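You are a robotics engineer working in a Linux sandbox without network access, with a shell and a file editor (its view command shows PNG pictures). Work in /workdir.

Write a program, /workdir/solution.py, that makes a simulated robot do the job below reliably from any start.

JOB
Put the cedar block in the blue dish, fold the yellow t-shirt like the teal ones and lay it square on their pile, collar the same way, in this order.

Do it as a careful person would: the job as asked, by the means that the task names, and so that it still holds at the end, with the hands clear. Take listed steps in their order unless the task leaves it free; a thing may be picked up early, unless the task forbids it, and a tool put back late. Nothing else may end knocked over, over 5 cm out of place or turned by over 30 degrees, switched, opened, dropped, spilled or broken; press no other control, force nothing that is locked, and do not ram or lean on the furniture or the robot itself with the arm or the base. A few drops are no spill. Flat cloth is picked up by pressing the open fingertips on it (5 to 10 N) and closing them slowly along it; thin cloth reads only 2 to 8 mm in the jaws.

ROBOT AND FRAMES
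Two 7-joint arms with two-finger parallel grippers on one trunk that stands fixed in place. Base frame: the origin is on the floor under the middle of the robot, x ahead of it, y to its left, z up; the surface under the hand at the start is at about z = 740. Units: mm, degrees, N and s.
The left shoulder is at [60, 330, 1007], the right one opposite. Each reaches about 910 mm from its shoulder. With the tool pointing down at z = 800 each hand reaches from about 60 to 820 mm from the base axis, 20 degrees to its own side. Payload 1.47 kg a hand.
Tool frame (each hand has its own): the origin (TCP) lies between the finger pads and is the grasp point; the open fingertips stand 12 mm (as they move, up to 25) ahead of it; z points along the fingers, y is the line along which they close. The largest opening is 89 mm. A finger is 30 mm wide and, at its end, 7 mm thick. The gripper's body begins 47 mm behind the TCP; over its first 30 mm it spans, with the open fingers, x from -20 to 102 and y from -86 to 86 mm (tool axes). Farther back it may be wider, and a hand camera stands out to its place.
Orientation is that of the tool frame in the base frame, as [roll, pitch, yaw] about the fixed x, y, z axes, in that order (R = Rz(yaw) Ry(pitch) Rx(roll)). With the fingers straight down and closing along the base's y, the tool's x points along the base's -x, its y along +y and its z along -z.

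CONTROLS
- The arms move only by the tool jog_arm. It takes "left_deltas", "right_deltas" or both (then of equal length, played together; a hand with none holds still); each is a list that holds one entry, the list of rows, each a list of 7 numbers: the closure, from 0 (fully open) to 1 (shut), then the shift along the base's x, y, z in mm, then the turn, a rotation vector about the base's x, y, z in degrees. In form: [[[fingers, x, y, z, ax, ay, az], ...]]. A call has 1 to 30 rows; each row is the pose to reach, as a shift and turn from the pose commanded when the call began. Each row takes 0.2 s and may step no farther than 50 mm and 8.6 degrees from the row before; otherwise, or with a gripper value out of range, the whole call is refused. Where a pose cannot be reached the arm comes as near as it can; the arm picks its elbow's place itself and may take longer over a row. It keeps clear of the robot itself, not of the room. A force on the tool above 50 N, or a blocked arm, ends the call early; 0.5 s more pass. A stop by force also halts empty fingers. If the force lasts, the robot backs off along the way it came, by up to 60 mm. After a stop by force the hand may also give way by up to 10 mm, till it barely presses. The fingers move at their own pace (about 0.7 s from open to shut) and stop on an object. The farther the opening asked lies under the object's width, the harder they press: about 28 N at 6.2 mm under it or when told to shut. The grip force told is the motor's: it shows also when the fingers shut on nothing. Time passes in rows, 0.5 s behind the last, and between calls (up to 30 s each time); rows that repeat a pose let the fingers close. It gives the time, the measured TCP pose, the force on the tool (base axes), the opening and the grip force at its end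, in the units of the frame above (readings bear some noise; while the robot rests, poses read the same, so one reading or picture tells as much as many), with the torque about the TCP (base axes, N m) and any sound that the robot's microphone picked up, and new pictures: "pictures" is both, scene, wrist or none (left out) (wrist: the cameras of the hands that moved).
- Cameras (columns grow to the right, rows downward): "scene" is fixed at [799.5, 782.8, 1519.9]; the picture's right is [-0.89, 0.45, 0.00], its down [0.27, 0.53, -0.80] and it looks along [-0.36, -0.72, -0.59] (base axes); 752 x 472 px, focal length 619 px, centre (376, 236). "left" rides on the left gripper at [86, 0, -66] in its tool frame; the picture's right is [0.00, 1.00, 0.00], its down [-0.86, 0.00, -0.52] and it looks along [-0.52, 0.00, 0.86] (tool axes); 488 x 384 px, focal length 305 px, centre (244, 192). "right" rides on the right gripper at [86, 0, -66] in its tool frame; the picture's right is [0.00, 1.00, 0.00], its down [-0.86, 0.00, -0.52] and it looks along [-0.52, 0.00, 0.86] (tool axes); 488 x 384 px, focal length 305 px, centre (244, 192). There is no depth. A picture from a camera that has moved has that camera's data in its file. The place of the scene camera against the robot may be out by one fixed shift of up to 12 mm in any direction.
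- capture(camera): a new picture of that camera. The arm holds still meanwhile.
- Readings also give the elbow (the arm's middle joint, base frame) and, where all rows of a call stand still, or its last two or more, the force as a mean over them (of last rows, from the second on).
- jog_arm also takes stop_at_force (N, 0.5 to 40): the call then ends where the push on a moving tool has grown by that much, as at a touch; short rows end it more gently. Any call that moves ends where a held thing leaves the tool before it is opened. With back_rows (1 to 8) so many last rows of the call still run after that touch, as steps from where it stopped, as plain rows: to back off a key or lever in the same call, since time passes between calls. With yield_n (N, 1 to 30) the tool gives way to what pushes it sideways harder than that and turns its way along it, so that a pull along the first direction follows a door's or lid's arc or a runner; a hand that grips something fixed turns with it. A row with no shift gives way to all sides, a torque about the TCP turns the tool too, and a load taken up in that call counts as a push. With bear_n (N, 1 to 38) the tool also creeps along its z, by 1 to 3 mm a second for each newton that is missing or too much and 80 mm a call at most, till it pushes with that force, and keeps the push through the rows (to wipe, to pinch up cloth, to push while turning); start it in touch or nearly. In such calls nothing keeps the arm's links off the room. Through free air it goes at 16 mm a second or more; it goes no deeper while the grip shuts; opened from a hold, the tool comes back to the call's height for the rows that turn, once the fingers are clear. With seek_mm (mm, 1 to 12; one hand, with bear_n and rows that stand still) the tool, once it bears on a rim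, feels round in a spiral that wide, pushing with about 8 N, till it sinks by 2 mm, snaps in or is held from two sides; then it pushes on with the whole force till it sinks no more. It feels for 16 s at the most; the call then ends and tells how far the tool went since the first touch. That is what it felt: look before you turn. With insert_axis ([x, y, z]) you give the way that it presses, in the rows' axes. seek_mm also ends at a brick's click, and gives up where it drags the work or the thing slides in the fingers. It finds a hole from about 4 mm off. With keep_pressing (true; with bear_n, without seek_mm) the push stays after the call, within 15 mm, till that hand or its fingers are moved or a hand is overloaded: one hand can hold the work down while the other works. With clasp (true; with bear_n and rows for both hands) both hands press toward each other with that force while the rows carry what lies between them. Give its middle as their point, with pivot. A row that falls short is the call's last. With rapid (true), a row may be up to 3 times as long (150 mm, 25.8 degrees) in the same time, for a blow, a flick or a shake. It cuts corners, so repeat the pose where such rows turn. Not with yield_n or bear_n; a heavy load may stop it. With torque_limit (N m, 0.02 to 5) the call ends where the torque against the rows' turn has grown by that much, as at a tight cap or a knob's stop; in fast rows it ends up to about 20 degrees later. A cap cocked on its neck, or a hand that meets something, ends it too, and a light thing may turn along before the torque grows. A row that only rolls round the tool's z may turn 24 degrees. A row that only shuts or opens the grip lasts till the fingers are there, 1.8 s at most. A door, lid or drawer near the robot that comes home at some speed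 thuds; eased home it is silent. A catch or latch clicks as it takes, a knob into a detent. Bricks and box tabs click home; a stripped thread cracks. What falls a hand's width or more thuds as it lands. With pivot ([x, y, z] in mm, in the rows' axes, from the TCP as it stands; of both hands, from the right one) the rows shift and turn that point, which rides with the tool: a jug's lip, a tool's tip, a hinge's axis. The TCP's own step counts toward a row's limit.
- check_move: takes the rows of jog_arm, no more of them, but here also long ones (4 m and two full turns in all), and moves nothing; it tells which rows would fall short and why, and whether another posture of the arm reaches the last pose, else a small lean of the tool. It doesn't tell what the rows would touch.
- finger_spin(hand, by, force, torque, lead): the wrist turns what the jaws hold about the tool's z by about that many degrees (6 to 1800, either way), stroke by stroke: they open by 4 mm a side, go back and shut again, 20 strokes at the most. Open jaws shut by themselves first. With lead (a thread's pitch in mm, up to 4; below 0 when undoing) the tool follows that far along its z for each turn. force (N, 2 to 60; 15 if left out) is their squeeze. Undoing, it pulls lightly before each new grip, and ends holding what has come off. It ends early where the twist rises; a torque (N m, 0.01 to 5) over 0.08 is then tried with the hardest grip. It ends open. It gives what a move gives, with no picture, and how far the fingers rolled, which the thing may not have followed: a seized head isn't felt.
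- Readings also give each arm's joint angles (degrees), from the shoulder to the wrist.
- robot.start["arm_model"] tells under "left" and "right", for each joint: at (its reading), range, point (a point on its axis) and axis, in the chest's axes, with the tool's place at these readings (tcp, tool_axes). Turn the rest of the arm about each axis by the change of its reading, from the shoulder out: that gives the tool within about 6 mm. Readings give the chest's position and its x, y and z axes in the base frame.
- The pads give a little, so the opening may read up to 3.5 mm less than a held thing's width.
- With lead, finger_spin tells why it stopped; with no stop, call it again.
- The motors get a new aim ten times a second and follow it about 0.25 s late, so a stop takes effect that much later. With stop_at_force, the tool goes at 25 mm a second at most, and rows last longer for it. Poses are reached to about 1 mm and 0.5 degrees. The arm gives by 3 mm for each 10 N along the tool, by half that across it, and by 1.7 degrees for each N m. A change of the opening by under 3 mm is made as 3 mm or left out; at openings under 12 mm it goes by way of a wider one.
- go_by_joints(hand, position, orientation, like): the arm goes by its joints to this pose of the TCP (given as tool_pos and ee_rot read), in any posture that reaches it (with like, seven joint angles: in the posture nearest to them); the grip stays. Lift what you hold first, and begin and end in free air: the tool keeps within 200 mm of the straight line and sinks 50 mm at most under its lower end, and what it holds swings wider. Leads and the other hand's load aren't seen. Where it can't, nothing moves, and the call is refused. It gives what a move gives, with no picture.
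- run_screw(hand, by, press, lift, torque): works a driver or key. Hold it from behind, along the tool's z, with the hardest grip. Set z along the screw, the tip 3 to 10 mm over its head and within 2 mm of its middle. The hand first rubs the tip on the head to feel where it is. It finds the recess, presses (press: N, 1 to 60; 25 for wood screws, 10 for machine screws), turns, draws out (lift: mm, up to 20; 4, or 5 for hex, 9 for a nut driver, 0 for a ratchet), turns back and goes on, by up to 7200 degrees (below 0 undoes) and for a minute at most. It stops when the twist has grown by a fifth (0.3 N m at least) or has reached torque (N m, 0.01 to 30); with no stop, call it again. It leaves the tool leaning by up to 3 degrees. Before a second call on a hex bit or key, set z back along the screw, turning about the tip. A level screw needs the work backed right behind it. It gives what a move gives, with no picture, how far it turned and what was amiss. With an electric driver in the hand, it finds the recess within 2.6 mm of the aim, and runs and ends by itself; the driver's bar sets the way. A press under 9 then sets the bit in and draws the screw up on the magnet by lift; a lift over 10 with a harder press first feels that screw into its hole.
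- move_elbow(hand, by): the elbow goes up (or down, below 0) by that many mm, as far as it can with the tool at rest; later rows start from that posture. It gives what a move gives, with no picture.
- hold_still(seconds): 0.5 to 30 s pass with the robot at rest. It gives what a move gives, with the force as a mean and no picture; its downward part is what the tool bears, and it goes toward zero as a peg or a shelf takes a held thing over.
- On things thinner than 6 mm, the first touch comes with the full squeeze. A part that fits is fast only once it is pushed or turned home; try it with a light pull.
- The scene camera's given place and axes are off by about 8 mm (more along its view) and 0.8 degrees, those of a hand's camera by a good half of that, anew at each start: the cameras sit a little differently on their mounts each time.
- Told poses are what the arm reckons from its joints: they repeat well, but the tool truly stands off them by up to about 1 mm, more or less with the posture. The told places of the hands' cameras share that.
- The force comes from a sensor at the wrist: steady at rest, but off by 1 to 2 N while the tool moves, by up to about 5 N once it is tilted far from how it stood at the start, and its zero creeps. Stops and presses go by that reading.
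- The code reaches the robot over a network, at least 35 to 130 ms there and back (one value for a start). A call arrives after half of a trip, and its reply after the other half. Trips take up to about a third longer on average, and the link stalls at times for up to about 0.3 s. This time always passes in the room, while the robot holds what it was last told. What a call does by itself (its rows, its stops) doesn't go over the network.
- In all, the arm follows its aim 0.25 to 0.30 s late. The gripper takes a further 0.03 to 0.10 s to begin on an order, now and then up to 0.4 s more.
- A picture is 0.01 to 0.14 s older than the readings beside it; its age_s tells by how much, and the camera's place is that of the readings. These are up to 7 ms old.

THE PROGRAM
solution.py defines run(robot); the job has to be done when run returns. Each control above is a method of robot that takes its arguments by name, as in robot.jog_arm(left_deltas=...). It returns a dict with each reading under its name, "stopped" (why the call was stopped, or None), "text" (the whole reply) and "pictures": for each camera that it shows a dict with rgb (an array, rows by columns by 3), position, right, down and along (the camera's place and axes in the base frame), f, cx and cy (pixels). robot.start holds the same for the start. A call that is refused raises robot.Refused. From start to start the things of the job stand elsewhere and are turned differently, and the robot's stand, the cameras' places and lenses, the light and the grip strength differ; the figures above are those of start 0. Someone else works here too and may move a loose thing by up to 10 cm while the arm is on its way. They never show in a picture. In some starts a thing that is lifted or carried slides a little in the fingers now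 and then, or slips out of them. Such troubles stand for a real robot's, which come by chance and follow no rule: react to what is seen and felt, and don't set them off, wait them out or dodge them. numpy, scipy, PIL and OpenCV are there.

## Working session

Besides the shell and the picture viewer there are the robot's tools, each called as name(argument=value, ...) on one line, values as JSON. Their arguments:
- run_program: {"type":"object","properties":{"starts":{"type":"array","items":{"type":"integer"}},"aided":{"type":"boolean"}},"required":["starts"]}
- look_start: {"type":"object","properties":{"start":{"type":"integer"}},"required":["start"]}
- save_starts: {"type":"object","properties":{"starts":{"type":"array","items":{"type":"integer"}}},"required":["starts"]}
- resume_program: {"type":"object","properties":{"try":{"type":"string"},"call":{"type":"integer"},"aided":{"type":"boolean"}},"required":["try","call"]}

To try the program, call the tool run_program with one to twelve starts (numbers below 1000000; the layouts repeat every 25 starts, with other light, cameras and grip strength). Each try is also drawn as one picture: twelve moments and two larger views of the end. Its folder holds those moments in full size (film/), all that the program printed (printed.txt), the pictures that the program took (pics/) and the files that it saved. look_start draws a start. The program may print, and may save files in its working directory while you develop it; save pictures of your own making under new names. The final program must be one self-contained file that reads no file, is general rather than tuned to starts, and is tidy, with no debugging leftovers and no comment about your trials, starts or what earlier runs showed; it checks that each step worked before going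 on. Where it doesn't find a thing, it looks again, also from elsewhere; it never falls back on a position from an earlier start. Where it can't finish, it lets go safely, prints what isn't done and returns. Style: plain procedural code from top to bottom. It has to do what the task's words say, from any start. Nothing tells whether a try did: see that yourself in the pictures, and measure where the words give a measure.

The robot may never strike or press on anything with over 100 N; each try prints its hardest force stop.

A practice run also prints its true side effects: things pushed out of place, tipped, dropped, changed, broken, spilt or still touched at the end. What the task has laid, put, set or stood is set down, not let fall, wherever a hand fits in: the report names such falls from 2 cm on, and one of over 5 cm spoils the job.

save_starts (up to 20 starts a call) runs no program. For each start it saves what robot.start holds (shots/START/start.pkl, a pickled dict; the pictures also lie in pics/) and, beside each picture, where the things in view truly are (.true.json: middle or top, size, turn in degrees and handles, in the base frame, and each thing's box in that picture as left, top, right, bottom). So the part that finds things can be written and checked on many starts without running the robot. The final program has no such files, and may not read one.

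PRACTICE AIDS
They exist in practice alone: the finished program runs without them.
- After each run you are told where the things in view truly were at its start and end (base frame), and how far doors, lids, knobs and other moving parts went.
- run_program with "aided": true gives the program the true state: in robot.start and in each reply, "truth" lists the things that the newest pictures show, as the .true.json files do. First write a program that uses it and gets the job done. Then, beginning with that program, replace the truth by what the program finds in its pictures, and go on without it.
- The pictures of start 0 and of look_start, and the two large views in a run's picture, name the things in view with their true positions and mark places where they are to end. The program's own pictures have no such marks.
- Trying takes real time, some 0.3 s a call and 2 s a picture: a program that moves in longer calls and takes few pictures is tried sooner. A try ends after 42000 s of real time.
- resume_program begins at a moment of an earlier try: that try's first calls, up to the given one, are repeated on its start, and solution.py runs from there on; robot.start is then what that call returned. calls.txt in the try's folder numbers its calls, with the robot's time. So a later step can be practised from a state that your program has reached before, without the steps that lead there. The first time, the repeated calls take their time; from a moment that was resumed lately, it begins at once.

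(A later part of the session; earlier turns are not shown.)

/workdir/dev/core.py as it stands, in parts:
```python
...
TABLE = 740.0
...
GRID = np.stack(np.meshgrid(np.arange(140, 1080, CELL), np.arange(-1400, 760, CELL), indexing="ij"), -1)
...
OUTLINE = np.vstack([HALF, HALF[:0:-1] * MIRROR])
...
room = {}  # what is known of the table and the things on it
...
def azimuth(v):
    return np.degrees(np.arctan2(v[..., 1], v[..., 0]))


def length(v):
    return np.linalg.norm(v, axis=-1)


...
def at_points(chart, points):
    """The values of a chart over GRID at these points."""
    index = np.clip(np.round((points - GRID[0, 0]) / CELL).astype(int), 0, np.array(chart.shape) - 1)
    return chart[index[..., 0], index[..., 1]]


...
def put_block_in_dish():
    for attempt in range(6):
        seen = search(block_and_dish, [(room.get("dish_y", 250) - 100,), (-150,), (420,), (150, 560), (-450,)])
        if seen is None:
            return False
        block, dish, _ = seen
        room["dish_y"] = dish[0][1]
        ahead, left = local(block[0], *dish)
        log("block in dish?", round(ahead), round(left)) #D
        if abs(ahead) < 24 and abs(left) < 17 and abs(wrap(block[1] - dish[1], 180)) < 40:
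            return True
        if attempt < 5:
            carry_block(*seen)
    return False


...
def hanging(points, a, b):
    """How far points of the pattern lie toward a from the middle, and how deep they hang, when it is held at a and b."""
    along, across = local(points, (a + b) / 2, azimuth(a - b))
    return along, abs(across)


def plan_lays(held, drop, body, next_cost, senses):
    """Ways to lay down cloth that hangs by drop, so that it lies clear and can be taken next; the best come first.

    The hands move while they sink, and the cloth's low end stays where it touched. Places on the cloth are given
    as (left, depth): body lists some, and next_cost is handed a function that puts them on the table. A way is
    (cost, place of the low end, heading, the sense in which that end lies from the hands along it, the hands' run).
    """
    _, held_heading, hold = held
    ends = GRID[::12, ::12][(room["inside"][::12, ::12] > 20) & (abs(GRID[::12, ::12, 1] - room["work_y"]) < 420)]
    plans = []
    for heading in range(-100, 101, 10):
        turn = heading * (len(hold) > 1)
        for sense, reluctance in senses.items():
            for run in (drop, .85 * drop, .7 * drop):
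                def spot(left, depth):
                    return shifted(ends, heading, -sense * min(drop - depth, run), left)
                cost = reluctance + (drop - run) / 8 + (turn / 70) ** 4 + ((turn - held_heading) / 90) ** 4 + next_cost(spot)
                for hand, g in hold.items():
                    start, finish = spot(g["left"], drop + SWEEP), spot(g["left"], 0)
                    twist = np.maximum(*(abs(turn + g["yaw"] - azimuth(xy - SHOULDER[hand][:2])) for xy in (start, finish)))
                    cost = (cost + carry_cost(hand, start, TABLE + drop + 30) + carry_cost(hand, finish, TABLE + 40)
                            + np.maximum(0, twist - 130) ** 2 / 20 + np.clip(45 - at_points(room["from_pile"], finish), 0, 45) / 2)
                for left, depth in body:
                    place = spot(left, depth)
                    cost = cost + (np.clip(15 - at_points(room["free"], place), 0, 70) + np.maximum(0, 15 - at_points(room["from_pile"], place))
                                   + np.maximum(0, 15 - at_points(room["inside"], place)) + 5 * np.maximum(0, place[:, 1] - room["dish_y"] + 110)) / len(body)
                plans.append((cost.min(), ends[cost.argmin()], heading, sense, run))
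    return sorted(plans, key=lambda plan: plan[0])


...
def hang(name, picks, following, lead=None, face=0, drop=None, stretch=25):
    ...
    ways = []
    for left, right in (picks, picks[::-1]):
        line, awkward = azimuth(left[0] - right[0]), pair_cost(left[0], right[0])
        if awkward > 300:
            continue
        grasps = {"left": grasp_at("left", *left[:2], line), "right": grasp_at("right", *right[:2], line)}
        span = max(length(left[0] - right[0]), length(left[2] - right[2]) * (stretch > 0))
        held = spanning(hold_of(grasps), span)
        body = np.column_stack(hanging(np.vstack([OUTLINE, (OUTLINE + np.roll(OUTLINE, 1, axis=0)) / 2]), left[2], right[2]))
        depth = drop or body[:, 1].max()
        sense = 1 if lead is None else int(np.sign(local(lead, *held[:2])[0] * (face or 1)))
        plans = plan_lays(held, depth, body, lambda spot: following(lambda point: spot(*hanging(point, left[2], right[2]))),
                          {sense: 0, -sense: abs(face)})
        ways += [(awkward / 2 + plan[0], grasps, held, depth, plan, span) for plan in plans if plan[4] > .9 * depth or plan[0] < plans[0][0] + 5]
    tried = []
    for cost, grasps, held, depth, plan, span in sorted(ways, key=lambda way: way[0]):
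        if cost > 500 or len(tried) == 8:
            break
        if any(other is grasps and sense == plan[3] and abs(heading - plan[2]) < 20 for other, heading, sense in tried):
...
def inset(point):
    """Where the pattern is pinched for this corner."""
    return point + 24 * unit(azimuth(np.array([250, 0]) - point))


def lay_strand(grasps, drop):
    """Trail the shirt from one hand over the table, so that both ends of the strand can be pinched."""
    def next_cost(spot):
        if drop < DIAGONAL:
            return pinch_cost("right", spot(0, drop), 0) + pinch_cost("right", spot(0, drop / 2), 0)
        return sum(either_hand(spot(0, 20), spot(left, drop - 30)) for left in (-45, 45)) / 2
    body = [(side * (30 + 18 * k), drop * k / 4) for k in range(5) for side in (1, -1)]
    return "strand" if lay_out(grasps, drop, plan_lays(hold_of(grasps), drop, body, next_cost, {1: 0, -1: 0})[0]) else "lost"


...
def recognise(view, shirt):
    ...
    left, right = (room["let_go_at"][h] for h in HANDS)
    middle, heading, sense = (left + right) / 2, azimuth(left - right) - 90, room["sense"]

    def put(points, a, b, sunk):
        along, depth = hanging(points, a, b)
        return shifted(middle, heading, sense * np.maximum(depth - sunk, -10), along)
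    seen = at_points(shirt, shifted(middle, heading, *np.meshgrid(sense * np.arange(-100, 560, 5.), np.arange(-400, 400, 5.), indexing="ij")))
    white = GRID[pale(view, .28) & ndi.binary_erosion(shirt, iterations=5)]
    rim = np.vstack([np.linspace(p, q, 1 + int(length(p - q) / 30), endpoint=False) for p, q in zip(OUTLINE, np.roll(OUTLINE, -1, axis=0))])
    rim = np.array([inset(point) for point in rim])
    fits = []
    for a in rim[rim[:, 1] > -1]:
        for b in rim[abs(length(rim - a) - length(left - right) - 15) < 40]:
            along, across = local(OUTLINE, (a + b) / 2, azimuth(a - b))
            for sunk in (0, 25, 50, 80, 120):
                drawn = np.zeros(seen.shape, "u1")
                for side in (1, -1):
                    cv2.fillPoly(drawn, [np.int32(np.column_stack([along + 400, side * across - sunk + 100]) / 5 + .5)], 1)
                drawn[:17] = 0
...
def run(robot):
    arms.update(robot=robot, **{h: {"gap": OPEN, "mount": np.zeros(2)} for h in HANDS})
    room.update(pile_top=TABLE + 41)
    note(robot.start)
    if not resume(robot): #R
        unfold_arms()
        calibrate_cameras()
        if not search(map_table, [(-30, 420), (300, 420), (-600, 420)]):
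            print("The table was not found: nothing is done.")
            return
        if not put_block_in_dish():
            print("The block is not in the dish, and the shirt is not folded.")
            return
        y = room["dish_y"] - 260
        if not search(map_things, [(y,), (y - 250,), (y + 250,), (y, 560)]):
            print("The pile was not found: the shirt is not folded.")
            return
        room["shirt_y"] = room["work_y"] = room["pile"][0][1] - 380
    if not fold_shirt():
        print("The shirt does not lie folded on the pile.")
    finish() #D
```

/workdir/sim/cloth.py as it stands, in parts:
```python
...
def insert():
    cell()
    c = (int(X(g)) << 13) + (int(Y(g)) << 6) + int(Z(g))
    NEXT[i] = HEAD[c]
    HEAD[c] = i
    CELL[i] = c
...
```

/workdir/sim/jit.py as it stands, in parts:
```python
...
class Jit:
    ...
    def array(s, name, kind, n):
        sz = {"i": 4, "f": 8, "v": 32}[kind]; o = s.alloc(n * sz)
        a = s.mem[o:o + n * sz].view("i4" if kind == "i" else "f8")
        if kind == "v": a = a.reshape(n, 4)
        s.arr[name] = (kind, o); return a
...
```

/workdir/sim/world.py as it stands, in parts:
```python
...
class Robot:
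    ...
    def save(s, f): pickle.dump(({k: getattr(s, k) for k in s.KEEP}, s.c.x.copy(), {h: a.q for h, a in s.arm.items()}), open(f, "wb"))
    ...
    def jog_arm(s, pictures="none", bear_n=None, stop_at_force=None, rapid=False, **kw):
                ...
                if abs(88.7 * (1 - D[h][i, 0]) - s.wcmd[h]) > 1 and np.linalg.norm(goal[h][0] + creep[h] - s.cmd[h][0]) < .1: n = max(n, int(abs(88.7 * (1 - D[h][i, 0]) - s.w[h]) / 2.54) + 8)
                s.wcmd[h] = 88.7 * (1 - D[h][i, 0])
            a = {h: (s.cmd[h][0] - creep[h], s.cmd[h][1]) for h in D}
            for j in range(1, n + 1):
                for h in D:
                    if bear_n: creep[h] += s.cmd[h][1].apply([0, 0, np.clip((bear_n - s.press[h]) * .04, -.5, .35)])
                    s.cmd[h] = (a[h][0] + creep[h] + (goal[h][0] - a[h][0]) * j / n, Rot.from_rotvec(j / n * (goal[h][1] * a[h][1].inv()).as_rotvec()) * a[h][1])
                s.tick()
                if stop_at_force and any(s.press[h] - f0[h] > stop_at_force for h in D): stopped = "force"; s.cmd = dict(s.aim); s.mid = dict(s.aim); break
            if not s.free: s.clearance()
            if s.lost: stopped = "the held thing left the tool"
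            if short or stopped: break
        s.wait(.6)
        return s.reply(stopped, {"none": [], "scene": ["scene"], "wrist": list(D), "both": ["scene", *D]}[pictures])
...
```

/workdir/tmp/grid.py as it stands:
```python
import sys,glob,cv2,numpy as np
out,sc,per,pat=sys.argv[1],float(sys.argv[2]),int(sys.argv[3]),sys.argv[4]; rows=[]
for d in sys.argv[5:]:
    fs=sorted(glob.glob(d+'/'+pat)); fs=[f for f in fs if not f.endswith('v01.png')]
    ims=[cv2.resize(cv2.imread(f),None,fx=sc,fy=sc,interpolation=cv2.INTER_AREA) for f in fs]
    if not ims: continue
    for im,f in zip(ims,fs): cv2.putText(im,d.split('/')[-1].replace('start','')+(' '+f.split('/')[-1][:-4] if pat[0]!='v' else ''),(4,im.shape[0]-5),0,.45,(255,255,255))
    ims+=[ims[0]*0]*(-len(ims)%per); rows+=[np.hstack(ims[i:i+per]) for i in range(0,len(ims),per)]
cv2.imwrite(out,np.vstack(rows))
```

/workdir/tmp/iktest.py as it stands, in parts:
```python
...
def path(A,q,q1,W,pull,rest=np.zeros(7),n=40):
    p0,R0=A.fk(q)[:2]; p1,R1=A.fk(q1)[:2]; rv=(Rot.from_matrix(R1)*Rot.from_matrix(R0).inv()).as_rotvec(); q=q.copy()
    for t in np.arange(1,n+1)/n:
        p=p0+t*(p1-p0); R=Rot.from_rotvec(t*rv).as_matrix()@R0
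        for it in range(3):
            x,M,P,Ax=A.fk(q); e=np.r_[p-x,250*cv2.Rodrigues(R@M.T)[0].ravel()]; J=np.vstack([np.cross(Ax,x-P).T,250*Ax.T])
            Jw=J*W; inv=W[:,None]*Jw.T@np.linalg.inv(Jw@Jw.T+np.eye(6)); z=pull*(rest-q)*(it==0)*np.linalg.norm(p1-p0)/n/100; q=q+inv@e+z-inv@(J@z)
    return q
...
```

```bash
                astray = length(put(np.array([PRINT_DEPTH - 10, 0]), a, b, sunk) - white.mean(0)) if len(white) > 200 else 0
                fits.append(((drawn & seen).sum() / (drawn | seen).sum() - np.clip(astray - 40, 0, 150) / 1000, a, b, sunk))
    score, *fit = max(fits, key=lambda fit: fit[0])
    log("fit", score, *[np.round(v) for v in fit]) #D
    sketch(lambda points: put(points, *fit)) #D
    return score, lambda points: put(points, *fit)


def pick_at(shirt, put, point):
    """The pick for a corner of the pattern, if that lies at the shirt's edge and no other layer comes near it."""
    sheet = np.vstack([np.linspace(p, q, 30) for p, q in zip(OUTLINE, np.roll(OUTLINE, -1, axis=0))])
    sheet = np.vstack([(sheet - [250, 0]) * share + [250, 0] for share in np.arange(.1, 1.01, .1)])
    place = put(point)
    if length(put(sheet[length(sheet - point) > 120]) - place).min() < 40:
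        return None
    if abs(point[0] - SHOULDER_SEAM[0]) < 1:
        edge = GRID[shirt & ~ndi.binary_erosion(shirt)]
    else:
        edge = np.array([corner[0] for corner in corners(shirt)])
    seen = edge[length(edge - place).argmin()]
    inward = azimuth(GRID[shirt & (length(GRID - seen) < 55)].mean(0) - seen)
    log("pick", point, place.round(), seen) #D
    return (shifted(seen, inward, 24), inward, inset(point)) if length(seen - place) < 75 else None


def waist_cost(put):
    waist = np.array([FOLD_DEPTH, HALF_WIDTH - 20])
    return either_hand(put(waist), put(waist * MIRROR))


def hang_by_hem(shirt, put, chest_up):
    """Hang the shirt from both hem corners and lay it flat with its chest up."""
    picks = [pick_at(shirt, put, point) for point in (HEM, HEM * MIRROR)]
    if all(picks):
        return hang("flat", picks, lambda put: 1.5 * waist_cost(put), put(np.array([300, 0])), 200 if chest_up else -200)
    return None


def hang_by_side(shirt, put, chest_up):
    """Hang the shirt from a hem corner and the shoulder or cuff above it: this bares the other hem corner."""
    def following(put):
        return waist_cost(put) + either_hand(put(inset(HEM)), put(inset(HEM * MIRROR))) / 3
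    for top in (SHOULDER_SEAM, CUFF):
        pairs = [[pick_at(shirt, put, point * side) for point in (HEM, top)] for side in (1, MIRROR)]
        for picks in sorted(filter(all, pairs), key=lambda pair: either_hand(pair[0][0], pair[1][0])):
            step = hang("side", picks, following, put(np.array([PRINT_DEPTH, 0])), 25 if chest_up else -12)
            if step:
                return step
    return None


# ---------------------------------------------------------------- folding

def collar_of(chest):
    return shifted(*chest, PRINT_DEPTH)


def chest_is_flat(shirt, chest):
    """Tells whether the shirt covers the whole outline of its chest, and nothing lies beyond the collar."""
    collar, heading = collar_of(chest), chest[1]
    shares = (cover(shirt, collar, heading, (-205, -65), (-135, 135)), cover(shirt, collar, heading, (-65, -35), (-95, 95)),
              1 - cover(shirt, collar, heading, (30, 60), (-170, 170)))
    log("chest", np.round(shares, 2)) #D
    return min(shares) > .93


def reach_of(shirt, origin, heading, half_width):
    """How far the shirt reaches from origin along heading, within a strip of that half width."""
    ahead, left = local(GRID[shirt], origin, heading)
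    return np.median([ahead[abs(left - middle) < 8].max(initial=0) for middle in np.linspace(-half_width, half_width, 9)])


def drape_ways(collar, heading, depths):
    """The ways to take the halved shirt by a side fold, at these depths: (cost, side, each hand's spot).

    The first hand takes the collar end.
    """
    centre, pile_heading = room["pile"]
    ways = []
    for side in (1, -1):
        for order in (HANDS, HANDS[::-1]):
            spots = {h: shifted(collar, heading, -depth, side * SIDE_FOLD) for h, depth in zip(order, depths)}
            cost = sum(pinch_cost(h, spots[h], heading, False) for h in HANDS)
            for hand, depth in zip(order, depths):
                cost = cost + sum(carry_cost(hand, shifted(centre, pile_heading, FOLD_DEPTH / 2 - depth, side * offset),
                                             room["pile_top"] + height) for offset, height in DRAPE) / 3
            square = 90 if order[0] == "right" else -90
            ways.append((cost + (wrap(heading + square) / 55) ** 4 + ((pile_heading + square) / 70) ** 4, side, spots))
    return ways


def fold_in_half(shirt, chest):
    """Lift the shirt by both sides of its waist and lay it down with the lower half under the chest."""
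    def following(put):
        top, below = put(np.array([0, 0])), put(np.array([60, 0]))
        return 1.5 * np.min([way[0] for way in drape_ways(top, azimuth(top - below + 1e-3 * (top - put(np.array([FOLD_DEPTH, 0]))))[0], (44, FOLD_DEPTH - 15))], axis=0)
    collar, heading = collar_of(chest), chest[1]
    waist = shifted(collar, heading, -min(FOLD_DEPTH, reach_of(shirt, collar, heading + 180, 140) - 18))
    edges = {side: min(reach_of(shirt, waist, heading + 90 * side, 15), HALF_WIDTH + 3) for side in (1, -1)}
    log("waist", waist.round(), edges) #D
    if min(edges.values()) < HALF_WIDTH - 40:
        return None
    picks = [(shifted(waist, heading, 0, side * (edge - 20)), heading - 90 * side, np.array([FOLD_DEPTH, side * (edge - 20)]))
             for side, edge in edges.items()]
    return hang("halved", picks, following, collar, 1000, stretch=0)


def is_halved(shirt, chest):
    """Tells whether the shirt is as long as a folded one, with its hem showing beside both shoulders."""
    collar, heading = collar_of(chest), chest[1]
    size = reach_of(shirt, collar, heading + 180, 90) + max(0, reach_of(shirt, collar, heading, 90))
    hem = [cover(shirt, collar, heading, (-38, -26), sorted((side * 125, side * 140))) for side in (1, -1)]
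    log("halved", size, np.round(hem, 2)) #D
    return abs(size - FOLD_DEPTH - 5) < 18 and min(hem) > .7


def lay_on_pile(shirt, chest):
    """Lift the halved shirt by one side fold and drape it on the pile in an S, which folds both sides under."""
    collar, heading = collar_of(chest), chest[1]
    fold = reach_of(shirt, collar, heading + 180, 90)
    depths = np.array([44, fold - 22])
    map_pile(look_at_pile())
    overview(room["shirt_y"])
    centre, pile_heading = room["pile"]
    for cost, side, spots in sorted(drape_ways(collar, heading, depths), key=lambda way: way[0]):
        log("drape way", round(cost), side, list(spots)) #D
        if cost > 400:
            break
        (first, second), inward = spots, heading - 90 * side
        grasps = {first: grasp_at(first, spots[first], inward, heading, False)}
        grasps[second] = grasp_at(second, spots[second], inward, heading, False, min(24 + max(0, grasps[first]["tilt"]), 50))

        def stops():
            middle, held_heading, hold = hold_of(grasps, slack=-2)
            turned = held_heading + wrap(pile_heading - heading)
            way = [(shifted(centre, pile_heading, fold / 2 - depths.mean(), side * offset), turned, room["pile_top"] + height) for offset, height in DRAPE]
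            return ([holding(hold, shifted(middle, inward, 15), held_heading, TABLE + 170)]
                    + swing(hold, (shifted(middle, inward, 45), held_heading, TABLE + 390), way[0]), [holding(hold, *stop) for stop in way[1:]])
        if not can_reach(approach(grasps) + sum(stops(), [])):
            continue
        if not pinch(grasps):
            return "lost"
        lift, drape = stops()
        move(lift + lift[-1:] * 4)
        glance("over pile") #D
        if not holds(HANDS):
            return set_down(grasps)
        move(drape, step=36)
        glance("draped") #D
        let_go(HANDS)
        room["shirt_y"] = centre[1]
        return "piled"
    return None


def set_down(grasps):
    """After a slip, lay the shirt on the table with the hand that still holds it."""
    for hand in HANDS:
        if holds([hand]):
            step_aside(HANDS[hand == "left"])
            lay_strand({hand: dict(grasps[hand], spot=held_point(hand, grasps[hand]["tip"]))}, 450)
    return "lost"


def look_at_pile():
    """A picture from straight above the pile."""
    centre, heading = room["pile"]
    hand = HANDS[int(centre[1] < 0)]
    step_aside(HANDS[hand == "left"])
    return list(photos([{hand: camera_pose([*centre - 30 * unit(heading), 1230], 0, heading)}]).values())


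def map_pile(shots):
    """Measure the pile's place, heading and size; tells whether it was seen."""
    view = top_view(shots, room["pile_top"] - 3)
    pile = patches(view, TEAL)[0]
    chest = find_print(view, pile)
    if chest is None or area(pile) < 35000:
        return False
    low, high = np.percentile(local(GRID[pile], *chest), (1, 99), axis=1)
    room.update(pile=(shifted(*chest, *(low + high) / 2), chest[1]), pile_size=high - low + 4, from_pile=ndi.distance_transform_edt(~pile) * CELL)
    log("pile", room["pile"], room["pile_size"]) #D
    return True


def lies_square():
    """Tells whether the shirt lies folded on the pile: chest up, collar the same way, its edges at the pile's."""
    shots = look_at_pile()
    view = top_view(shots, room["pile_top"] + 10)
    shirt = patches(view, YELLOW)[0]
    chest = find_print(view, shirt)
    ahead, left = local(GRID[shirt], *room["pile"])
    log("on pile", np.percentile(ahead, [0, 2, 98, 100]).round(), np.percentile(left, [0, 2, 98, 100]).round(), chest and np.round(local(chest[0], *room["pile"]))) #D
    packet(shots) #D
    return True


def find_shirt(shots):
    view = top_view(shots, TABLE + 5)
    shirt = patches(view, YELLOW, -70)[0]
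    unseen = ndi.binary_dilation(shirt, iterations=3) & (view[..., 2] == 0) & (room["inside"] > 45)
    return (shots, view, shirt) if area(shirt) > 15000 and unseen.sum() < 40 else None


def next_step(steps, shots, view, shirt):
    """Do the most advanced step that the shirt's state allows, and tell which one it was."""
    last, step = steps[-1], None
    if last == "heap":
        return draw_out_heap(patches(top_view(shots, TABLE + 50), YELLOW)[0])
    if last == "strand":
        return hang_by_diagonal(shirt) or draw_out_corner(shirt, room["let_go_at"]["right"])
    chest = find_print(view, shirt)
    if chest and chest_is_flat(shirt, chest):
        if last == "halved" and is_halved(shirt, chest):
            step = lay_on_pile(shirt, chest)
        if not step and steps[-3:] != ["halved"] * 3:
            step = fold_in_half(shirt, chest)
    if not step and last in ("diagonal", "side", "flat") and "diagonal" in steps[-4:]:
        score, put = recognise(view, shirt)
        chest_up = area(pale(view, .28) & ndi.binary_erosion(shirt, iterations=6)) > 2000
        if score > .68:
            step = (last != "diagonal" and hang_by_hem(shirt, put, chest_up)) or hang_by_side(shirt, put, chest_up)
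    return step or draw_out_corner(shirt, GRID[shirt].mean(0))


def fold_shirt():
    steps = ["heap"]
    steps = resumed(steps) #D
    for _ in range(MOST_STEPS):
        y = room["shirt_y"]
        seen = search(find_shirt, [(y,), (y - 200,), (y + 200,), (y, 560), (-700,), (300,)])
        if seen is None:
            return False
        room["shirt_y"] = GRID[seen[2]].mean(0)[1]
        show(steps, seen[0], seen[2]) #D
        steps.append(next_step(steps, *seen))
        if steps[-1] == "piled" and lies_square():
            return True
    return False


'''+e.s[j:]
e.func('map_things','''
def map_things(shots):
    """Find the pile, and how far each place on the table is from the things that stay there."""
    if not map_pile(shots):
        return False
    view = top_view(shots, TABLE + 12)
    others = coloured(view, OTHER) & ~patches(view, YELLOW)[0] & (room["inside"] > 10) & (room["from_pile"] > 30)
    taken = (room["from_pile"] == 0) | ndi.binary_opening(others, iterations=3)
    room["free"] = (ndi.distance_transform_edt(~taken) - ndi.distance_transform_edt(taken)) * CELL
    return True
''')
e('''OUTLINE = np.vstack([HALF, HALF[:0:-1] * MIRROR])
''','''OUTLINE = np.vstack([HALF, HALF[:0:-1] * MIRROR])
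MOST_STEPS = 10
''')
e.save()
h=Ed('/workdir/dev/hooks.py')
h('def resume(robot)','''def sketch(put):
    im = cv2.imread("v%02d.png" % DEV["n"]); c = DEV["c"]; dense = np.vstack([np.linspace(p, q, 20) for p, q in zip(OUTLINE, np.roll(OUTLINE, -1, 0))])
    cv2.polylines(im, [np.int32(np.array([189.5, 164.5]) - (((put(dense) - GRID[0, 0]) / CELL)[:, ::-1] - c))], True, (0, 0, 255), 1); cv2.imwrite("v%02d.png" % DEV["n"], im)
def packet(shots):
    DEV["n"] += 1; (c, h), z = room["pile"], room["pile_top"] + 10; s = shots[0]; P = shifted(c, h, *np.meshgrid(np.arange(165, -165, -1.), np.arange(190, -190, -1.), indexing="ij"))
    ray = np.dstack([P, np.full(P.shape[:2], z)]) - s["position"]; u, v = ((s[k] - .5 + s["f"] * (ray @ s[a]) / (ray @ s["along"])).astype("f4") for k, a in (("cx", "right"), ("cy", "down")))
    im = np.clip(cv2.remap(s["rgb"].astype("f4"), u, v, cv2.INTER_CUBIC)[..., ::-1] * 190, 0, 255).astype("u1").copy(); a, b = (room["pile_size"] / 2).astype(int)
    cv2.rectangle(im, (190 - b, 165 - a), (190 + b, 165 + a), (0, 0, 255), 1); cv2.putText(im, "%d piled t=%d" % (DEV["n"], DEV["t"]), (4, 14), 0, .5, (0, 0, 255)); cv2.imwrite("v%02d.png" % DEV["n"], im)
    T = [t for t in DEV["truth"] or [] if "own_corners" in t]; log("=====", DEV["n"], "packet area", T)
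    pickle.dump(dict(steps=["piled"], shots=[dict(s, rgb=s["rgb"].astype("f2"))], truth=T, room={k: (v.astype("f2") if np.ndim(v) == 2 else v) if isinstance(v, np.ndarray) else v for k, v in room.items()}, t=DEV["t"]), open("s%02d.pkl" % DEV["n"], "wb"))
def resume(robot)''')
h('; im = cv2.getRectSubPix(im, (380, 330), c)','; DEV["c"] = np.array(c); im = cv2.getRectSubPix(im, (380, 330), c)')
h.save()
w=Ed('/workdir/sim/world.py')
w('''    def check_move(s, **kw): raise NotImplementedError
''','''    def check_move(s, **kw):
        D = s.rows(kw); keep = dict(s.pose), {h: a.q for h, a in s.arm.items()}; last = dict(s.cmd); text = "every row is in reach"; way = 0
        if max(len(d) for d in D.values()) > 30: raise Refused("rows")
        for i in range(len(next(iter(D.values())))):
            goal = {h: (s.cmd[h][0] + d[i, 1:4], Rot.from_rotvec(d[i, 4:], degrees=True) * s.cmd[h][1]) for h, d in D.items()}
            n = 1 + int(max(max(np.linalg.norm(goal[h][0] - last[h][0]) / 70, (goal[h][1] * last[h][1].inv()).magnitude() / .25) for h in D))
            for j in range(1, n + 1):
                for h in D:
                    s.pose[h] = (last[h][0] + (goal[h][0] - last[h][0]) * j / n, Rot.from_rotvec(j / n * (goal[h][1] * last[h][1].inv()).as_rotvec()) * last[h][1])
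                    s.arm[h].q, err = s.arm[h].ik(*s.pose[h], s.arm[h].q)
                    if err > 4: text = f"{h} hand would fall short: row {i + 1} by {err:.0f} q {np.degrees(s.arm[h].q).round()}"
                B = {h: s.bodies(h) for h in HANDS}; gap = min(np.linalg.norm(a - b) - ra - rb for a, ra in B["left"] for b, rb in B["right"])
                if gap < 15: text = f"hands would fall short: row {i + 1} meet {gap:.0f}"
                if "short" in text: break
            if "short" in text: break
            last.update(goal)
        s.pose = keep[0]
        for h in HANDS: s.arm[h].q = keep[1][h]
        return dict(text=text, stopped=None)
''')
w.save()
E
grep -n "MOST_STEPS" dev/core.py; cd sim; (timeout 580 python3 go.py A 0 2 & timeout 580 python3 go.py A 1 3; wait) 2>&1 | cut -c1-400
```

```text
34:MOST_STEPS = 10
1075:    for _ in range(MOST_STEPS):
Traceback (most recent call last):
  File "/workdir/sim/go.py", line 21, in <module>
    try: g['run'](rb)
         ~~~~~~~~^^^^
  File "core.py", line 1106, in run
  File "core.py", line 1082, in fold_shirt
  File "core.py", line 1065, in next_step
  File "core.py", line 849, in recognise
ValueError: max() iterable argument is empty
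0 t 107 active 35 real 39 4 ['heap', 'strand', 'strand', 'diagonal']  [] ('TRUE', [-142, 112, -245, 117, 741, 835], [-6, -136], [-5, -113]) []
Traceback (most recent call last):
  File "/workdir/sim/go.py", line 21, in <module>
    try: g['run'](rb)
         ~~~~~~~~^^^^
  File "core.py", line 1106, in run
  File "core.py", line 1082, in fold_shirt
  File "core.py", line 1065, in next_step
  File "core.py", line 849, in recognise
ValueError: max() iterable argument is empty
1 t 128 active 42 real 45 5 ['heap', 'lost', 'strand', 'strand', 'diagonal']  [] ('TRUE', [-55, 264, -537, -143, 741, 790], [107, -520], [123, -380]) []
Traceback (most recent call last):
  File "/workdir/sim/go.py", line 21, in <module>
    try: g['run'](rb)
         ~~~~~~~~^^^^
  File "core.py", line 1106, in run
  File "core.py", line 1082, in fold_shirt
  File "core.py", line 1065, in next_step
  File "core.py", line 849, in recognise
ValueError: max() iterable argument is empty
3 t 113 active 34 real 42 4 ['heap', 'strand', 'strand', 'diagonal']  [] ('TRUE', [-235, 145, -608, -117, 740, 767], [-105, -167], [-119, -327]) []
Traceback (most recent call last):
  File "/workdir/sim/go.py", line 21, in <module>
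    try: g['run'](rb)
         ~~~~~~~~^^^^
  File "core.py", line 1106, in run
  File "core.py", line 1082, in fold_shirt
  File "core.py", line 1065, in next_step
  File "core.py", line 849, in recognise
ValueError: max() iterable argument is empty
2 t 124 active 46 real 51 5 ['heap', 'strand', 'strand', 'strand', 'diagonal']  [] ('TRUE', [-192, 151, -502, -175, 741, 788], [-146, -403], [3, -409]) []
```

```bash
cd /workdir; tail -22 tmp/A/0_0/log.txt | cut -c1-250
```

```text
 69.5       | l [390, 528, 1249] w88.7 f[0, 0, 0] q[-24, -32, -12, 110, 11, 76, -35] r [582, -273, 766] w8.0 f[0, 0, 7] q[12, 28, -6, 116, 4, 37, -33] 
 69.5 plan 0.14 [ 668. -536.] -60 1 530
 73.1       | l [390, 528, 1249] w88.7 f[0, 0, 0] q[-24, -32, -12, 110, 11, 76, -35] r [676, -569, 1326] w8.0 f[0, 0, -1] q[-10, 21, -20, 48, 10, 71, -61] 
 78.2       | l [390, 528, 1249] w88.7 f[0, 0, 0] q[-24, -32, -12, 110, 11, 76, -35] r [403, -77, 780] w8.0 f[0, -1, 0] q[30, 12, 6, 138, -2, 30, 2] 
 79.8       | l [390, 528, 1249] w88.7 f[0, 0, 0] q[-24, -32, -12, 110, 11, 76, -35] r [403, -77, 850] w44.8 f[0, 0, 0] q[30, 2, 6, 136, 0, 42, 0] 
 83.0       | l [448, 104, 1297] w88.7 f[0, 0, 0] q[-28, -31, 42, 93, 11, 77, 17] r [448, -306, 1297] w88.7 f[0, 0, 0] q[14, -33, -5, 105, -8, 74, 9] 
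 83.0 ===== 3 ['heap', 'strand', 'strand'] area 54656.0 [{'own_corners': [[380.0, -56.0, 742.0], [537.0, -244.0, 744.0], [576.0, -385.0, 742.0], [406.0, -66.0, 742.0]], 'neck': [534.0, -277.0, 742.0]}]
 83.0 strand (array([380., -58.]), np.float64(123.97838129919059), np.float32(0.76720804)) (array([ 636., -402.]), np.float64(-38.36955309844548), np.float32(0.6945089)) 428.8
 83.0 diagonal cost 10 held 36 drop 320 (np.float64(4.424521000047028), array([ 404., -248.]), 40, -1, 320)
 83.0 check 10 every row is in reach
 83.0 pinch {'left': (array([392., -76.]), -56, array(0.)), 'right': (array([ 619., -388.]), -56, array(0.))}
 86.2       | l [392, -76, 768] w39.9 f[0, 0, 0] q[4, 41, 51, 113, -44, 48, 24] r [619, -388, 768] w39.9 f[0, 0, 0] q[1, 33, -8, 106, 6, 41, 46] 
 88.5       | l [393, -76, 766] w8.0 f[0, 0, 7] q[4, 41, 51, 113, -44, 48, 24] r [618, -389, 766] w4.0 f[0, 0, 7] q[1, 33, -8, 106, 6, 41, 46] 
 88.5 plan 4.42 [ 404. -248.] 40 -1 320
 91.1       | l [249, -126, 1121] w8.0 f[0, -1, -1] q[-15, 15, 89, 91, -6, 85, 22] r [490, -427, 1121] w4.0 f[0, 1, -1] q[-6, -12, -10, 106, 6, 80, 35] 
 94.4       | l [204, -74, 1124] w8.0 f[10, -13, -1] q[-44, 25, 124, 104, -12, 85, 31] r [534, -480, 1124] w4.0 f[-10, 13, -1] q[-8, 0, -14, 92, 9, 82, 29] 
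 94.4 taut 385 524 524 False
 98.3       | l [484, 161, 780] w8.0 f[9, -14, 2] q[-48, 49, 70, 123, -47, 54, -1] r [813, -246, 780] w4.0 f[-11, 12, 1] q[7, 67, -4, 47, 12, 55, 51] 
100.0       | l [489, 165, 849] w44.8 f[0, 0, 0] q[-54, 44, 80, 121, -40, 62, -4] r [806, -250, 848] w44.8 f[0, 0, 0] q[7, 59, -4, 50, 11, 60, 52] 
103.6       | l [448, 265, 1297] w88.7 f[0, 0, 0] q[-110, 40, 154, 102, -40, 87, 37] r [448, -145, 1297] w88.7 f[0, 0, 0] q[28, -23, 5, 97, -16, 77, 33] 
106.9       | l [448, 265, 1297] w88.7 f[0, 0, 0] q[-7, -33, 12, 104, 4, 74, 5] r [448, -145, 1297] w88.7 f[0, 0, 0] q[28, -23, 5, 97, -16, 77, 33] 
106.9 ===== 4 ['heap', 'strand', 'strand', 'diagonal'] area 44944.0 [{'own_corners': [[557.0, 110.0, 754.0], [495.0, -32.0, 770.0], [742.0, -213.0, 742.0], [546.0, 111.0, 786.0]], 'neck': [640.0, -127.0, 752.0]}]
```

```bash
cd /workdir; python3 - <<'E'
import sys; sys.path.insert(0,'dev'); from ed import Ed
e=Ed()
e('''MOST_STEPS = 10
''','''RIM = np.vstack([np.linspace(p, q, 1 + int(np.hypot(*(p - q)) / 30), endpoint=False) for p, q in zip(OUTLINE, np.roll(OUTLINE, -1, axis=0))])
MIDDLE = np.array([250, 0])
SHEET = np.vstack([MIDDLE + share * (RIM - MIDDLE) for share in np.arange(1, 11) / 10])
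MOST_STEPS = 10
''')
e('''        body = np.column_stack(hanging(np.vstack([OUTLINE, (OUTLINE + np.roll(OUTLINE, 1, axis=0)) / 2]), left[2], right[2]))
        depth = drop or body[:, 1].max()
''','''        body = np.column_stack(hanging(SHEET, left[2], right[2]))
        depth = drop or body[:, 1].max()
        body = np.unique(np.round(body / 60), axis=0) * 60
''')
e('''                for left, depth in body:
                    place = spot(left, depth)
                    cost = cost + (np.clip(15 - at_points(room["free"], place), 0, 70) + np.maximum(0, 15 - at_points(room["from_pile"], place))
                                   + np.maximum(0, 15 - at_points(room["inside"], place)) + 5 * np.maximum(0, place[:, 1] - room["dish_y"] + 110)) / len(body)
''','''                cost = cost + sum(at_points(clutter, spot(*place)) for place in body) / len(body)
''')
e('''    plans = []
    for heading in range(-100, 101, 10):''','''    clutter = (np.clip(15 - room["free"], 0, 60) + 6 * np.maximum(0, 20 - room["from_pile"]) + 2 * np.maximum(0, 15 - room["inside"])
               + 10 * np.maximum(0, 130 - length(GRID - room["dish"])))
    plans = []
    for heading in range(-100, 101, 10):''')
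e('''room.get("dish_y", 250) - 100''','''room["dish"][1] - 100''')
e('''room["dish_y"] = dish[0][1]''','''room["dish"] = dish[0]''')
e('''room["dish_y"] - 260''','''room["dish"][1] - 260''')
e('''room.update(pile_top=TABLE + 41)''','''room.update(pile_top=TABLE + 41, dish=np.array([500, 250]))''')
e('''azimuth(np.array([250, 0]) - point))''','''azimuth(MIDDLE - point))[..., :]''')
e('''[..., :]''','')
e('''    rim = np.vstack([np.linspace(p, q, 1 + int(length(p - q) / 30), endpoint=False) for p, q in zip(OUTLINE, np.roll(OUTLINE, -1, axis=0))])
    rim = np.array([inset(point) for point in rim])
    fits = []
''','''    rim, fits = inset(RIM), []
''')
e('''abs(length(rim - a) - length(left - right) - 15) < 40''','''abs(length(rim - a) - min(length(left - right), 490) - 15) < 40''')
e('''    sheet = np.vstack([np.linspace(p, q, 30) for p, q in zip(OUTLINE, np.roll(OUTLINE, -1, axis=0))])
    sheet = np.vstack([(sheet - [250, 0]) * share + [250, 0] for share in np.arange(.1, 1.01, .1)])
''','')
e('''put(sheet[length(sheet - point) > 120])''','''put(SHEET[length(SHEET - point) > 120])''')
e('''    body = [(side * (30 + 18 * k), drop * k / 4) for k in range(5) for side in (1, -1)]''','''    body = [(side * (30 + 12 * k), drop * k / 6) for k in range(7) for side in (1, 0, -1)]''')
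e.save()
w=Ed('/workdir/sim/world.py')
w('any(s.press[h] - f0[h] > stop_at_force for h in D)','any(s.press[h] - f0[h] > stop_at_force or np.linalg.norm(s.force[h][:2]) > stop_at_force / 2 for h in D)')
w.save()
E
cd sim; (timeout 580 python3 go.py A 0 2 5 & timeout 580 python3 go.py A 1 3 6; wait) 2>&1 | cut -c1-400; cd ..; python3 tmp/grid.py tmp/a.png 0.52 10 'v*.png' tmp/A/{0,1,2,3,5,6}_0
```

```text
The shirt does not lie folded on the pile.
1 t 253 active 110 real 94 10 ['heap', 'lost', 'strand', 'strand', 'diagonal', 'side', 'side', 'side', 'side', 'strand']  [] ('TRUE', [-19, 241, -537, -50, 741, 765], [232, -515], [221, -353]) []
The shirt does not lie folded on the pile.
0 t 240 active 107 real 98 10 ['heap', 'strand', 'strand', 'diagonal', 'strand', 'diagonal', 'strand', 'diagonal', 'side', 'halved']  [] ('TRUE', [-312, 36, -527, -146, 741, 764], [-40, -244], [-161, -359]) ['hands close']
3 t 213 active 78 real 80 8 packet  ['on pile [-124. -117.  100.  111.] [-120. -113.  102.  110.] [-72.   1.]'] ('TRUE', [-125, 115, -122, 110, 772, 809], [99, -3], [-68, 0]) ['hands close']
The shirt does not lie folded on the pile.
2 t 247 active 116 real 104 10 ['heap', 'strand', 'strand', 'diagonal', 'side', 'side', 'side', 'side', 'strand', 'diagonal']  [] ('TRUE', [-385, 47, -626, -148, 741, 761], [-256, -573], [-162, -436]) []
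The shirt does not lie folded on the pile.
6 t 258 active 116 real 118 10 ['heap', 'strand', 'strand', 'diagonal', 'side', 'side', 'halved', 'halved', 'halved', 'strand']  [] ('TRUE', [-256, 47, -618, -111, 741, 762], [-35, -528], [-150, -421]) []
5 t 219 active 86 real 90 8 packet  ['on pile [-127. -122.   98.  105.] [-108.  -99.  115.  121.] [-77.   5.]'] ('TRUE', [-125, 106, -108, 122, 775, 806], [94, 2], [-74, 3]) []
```

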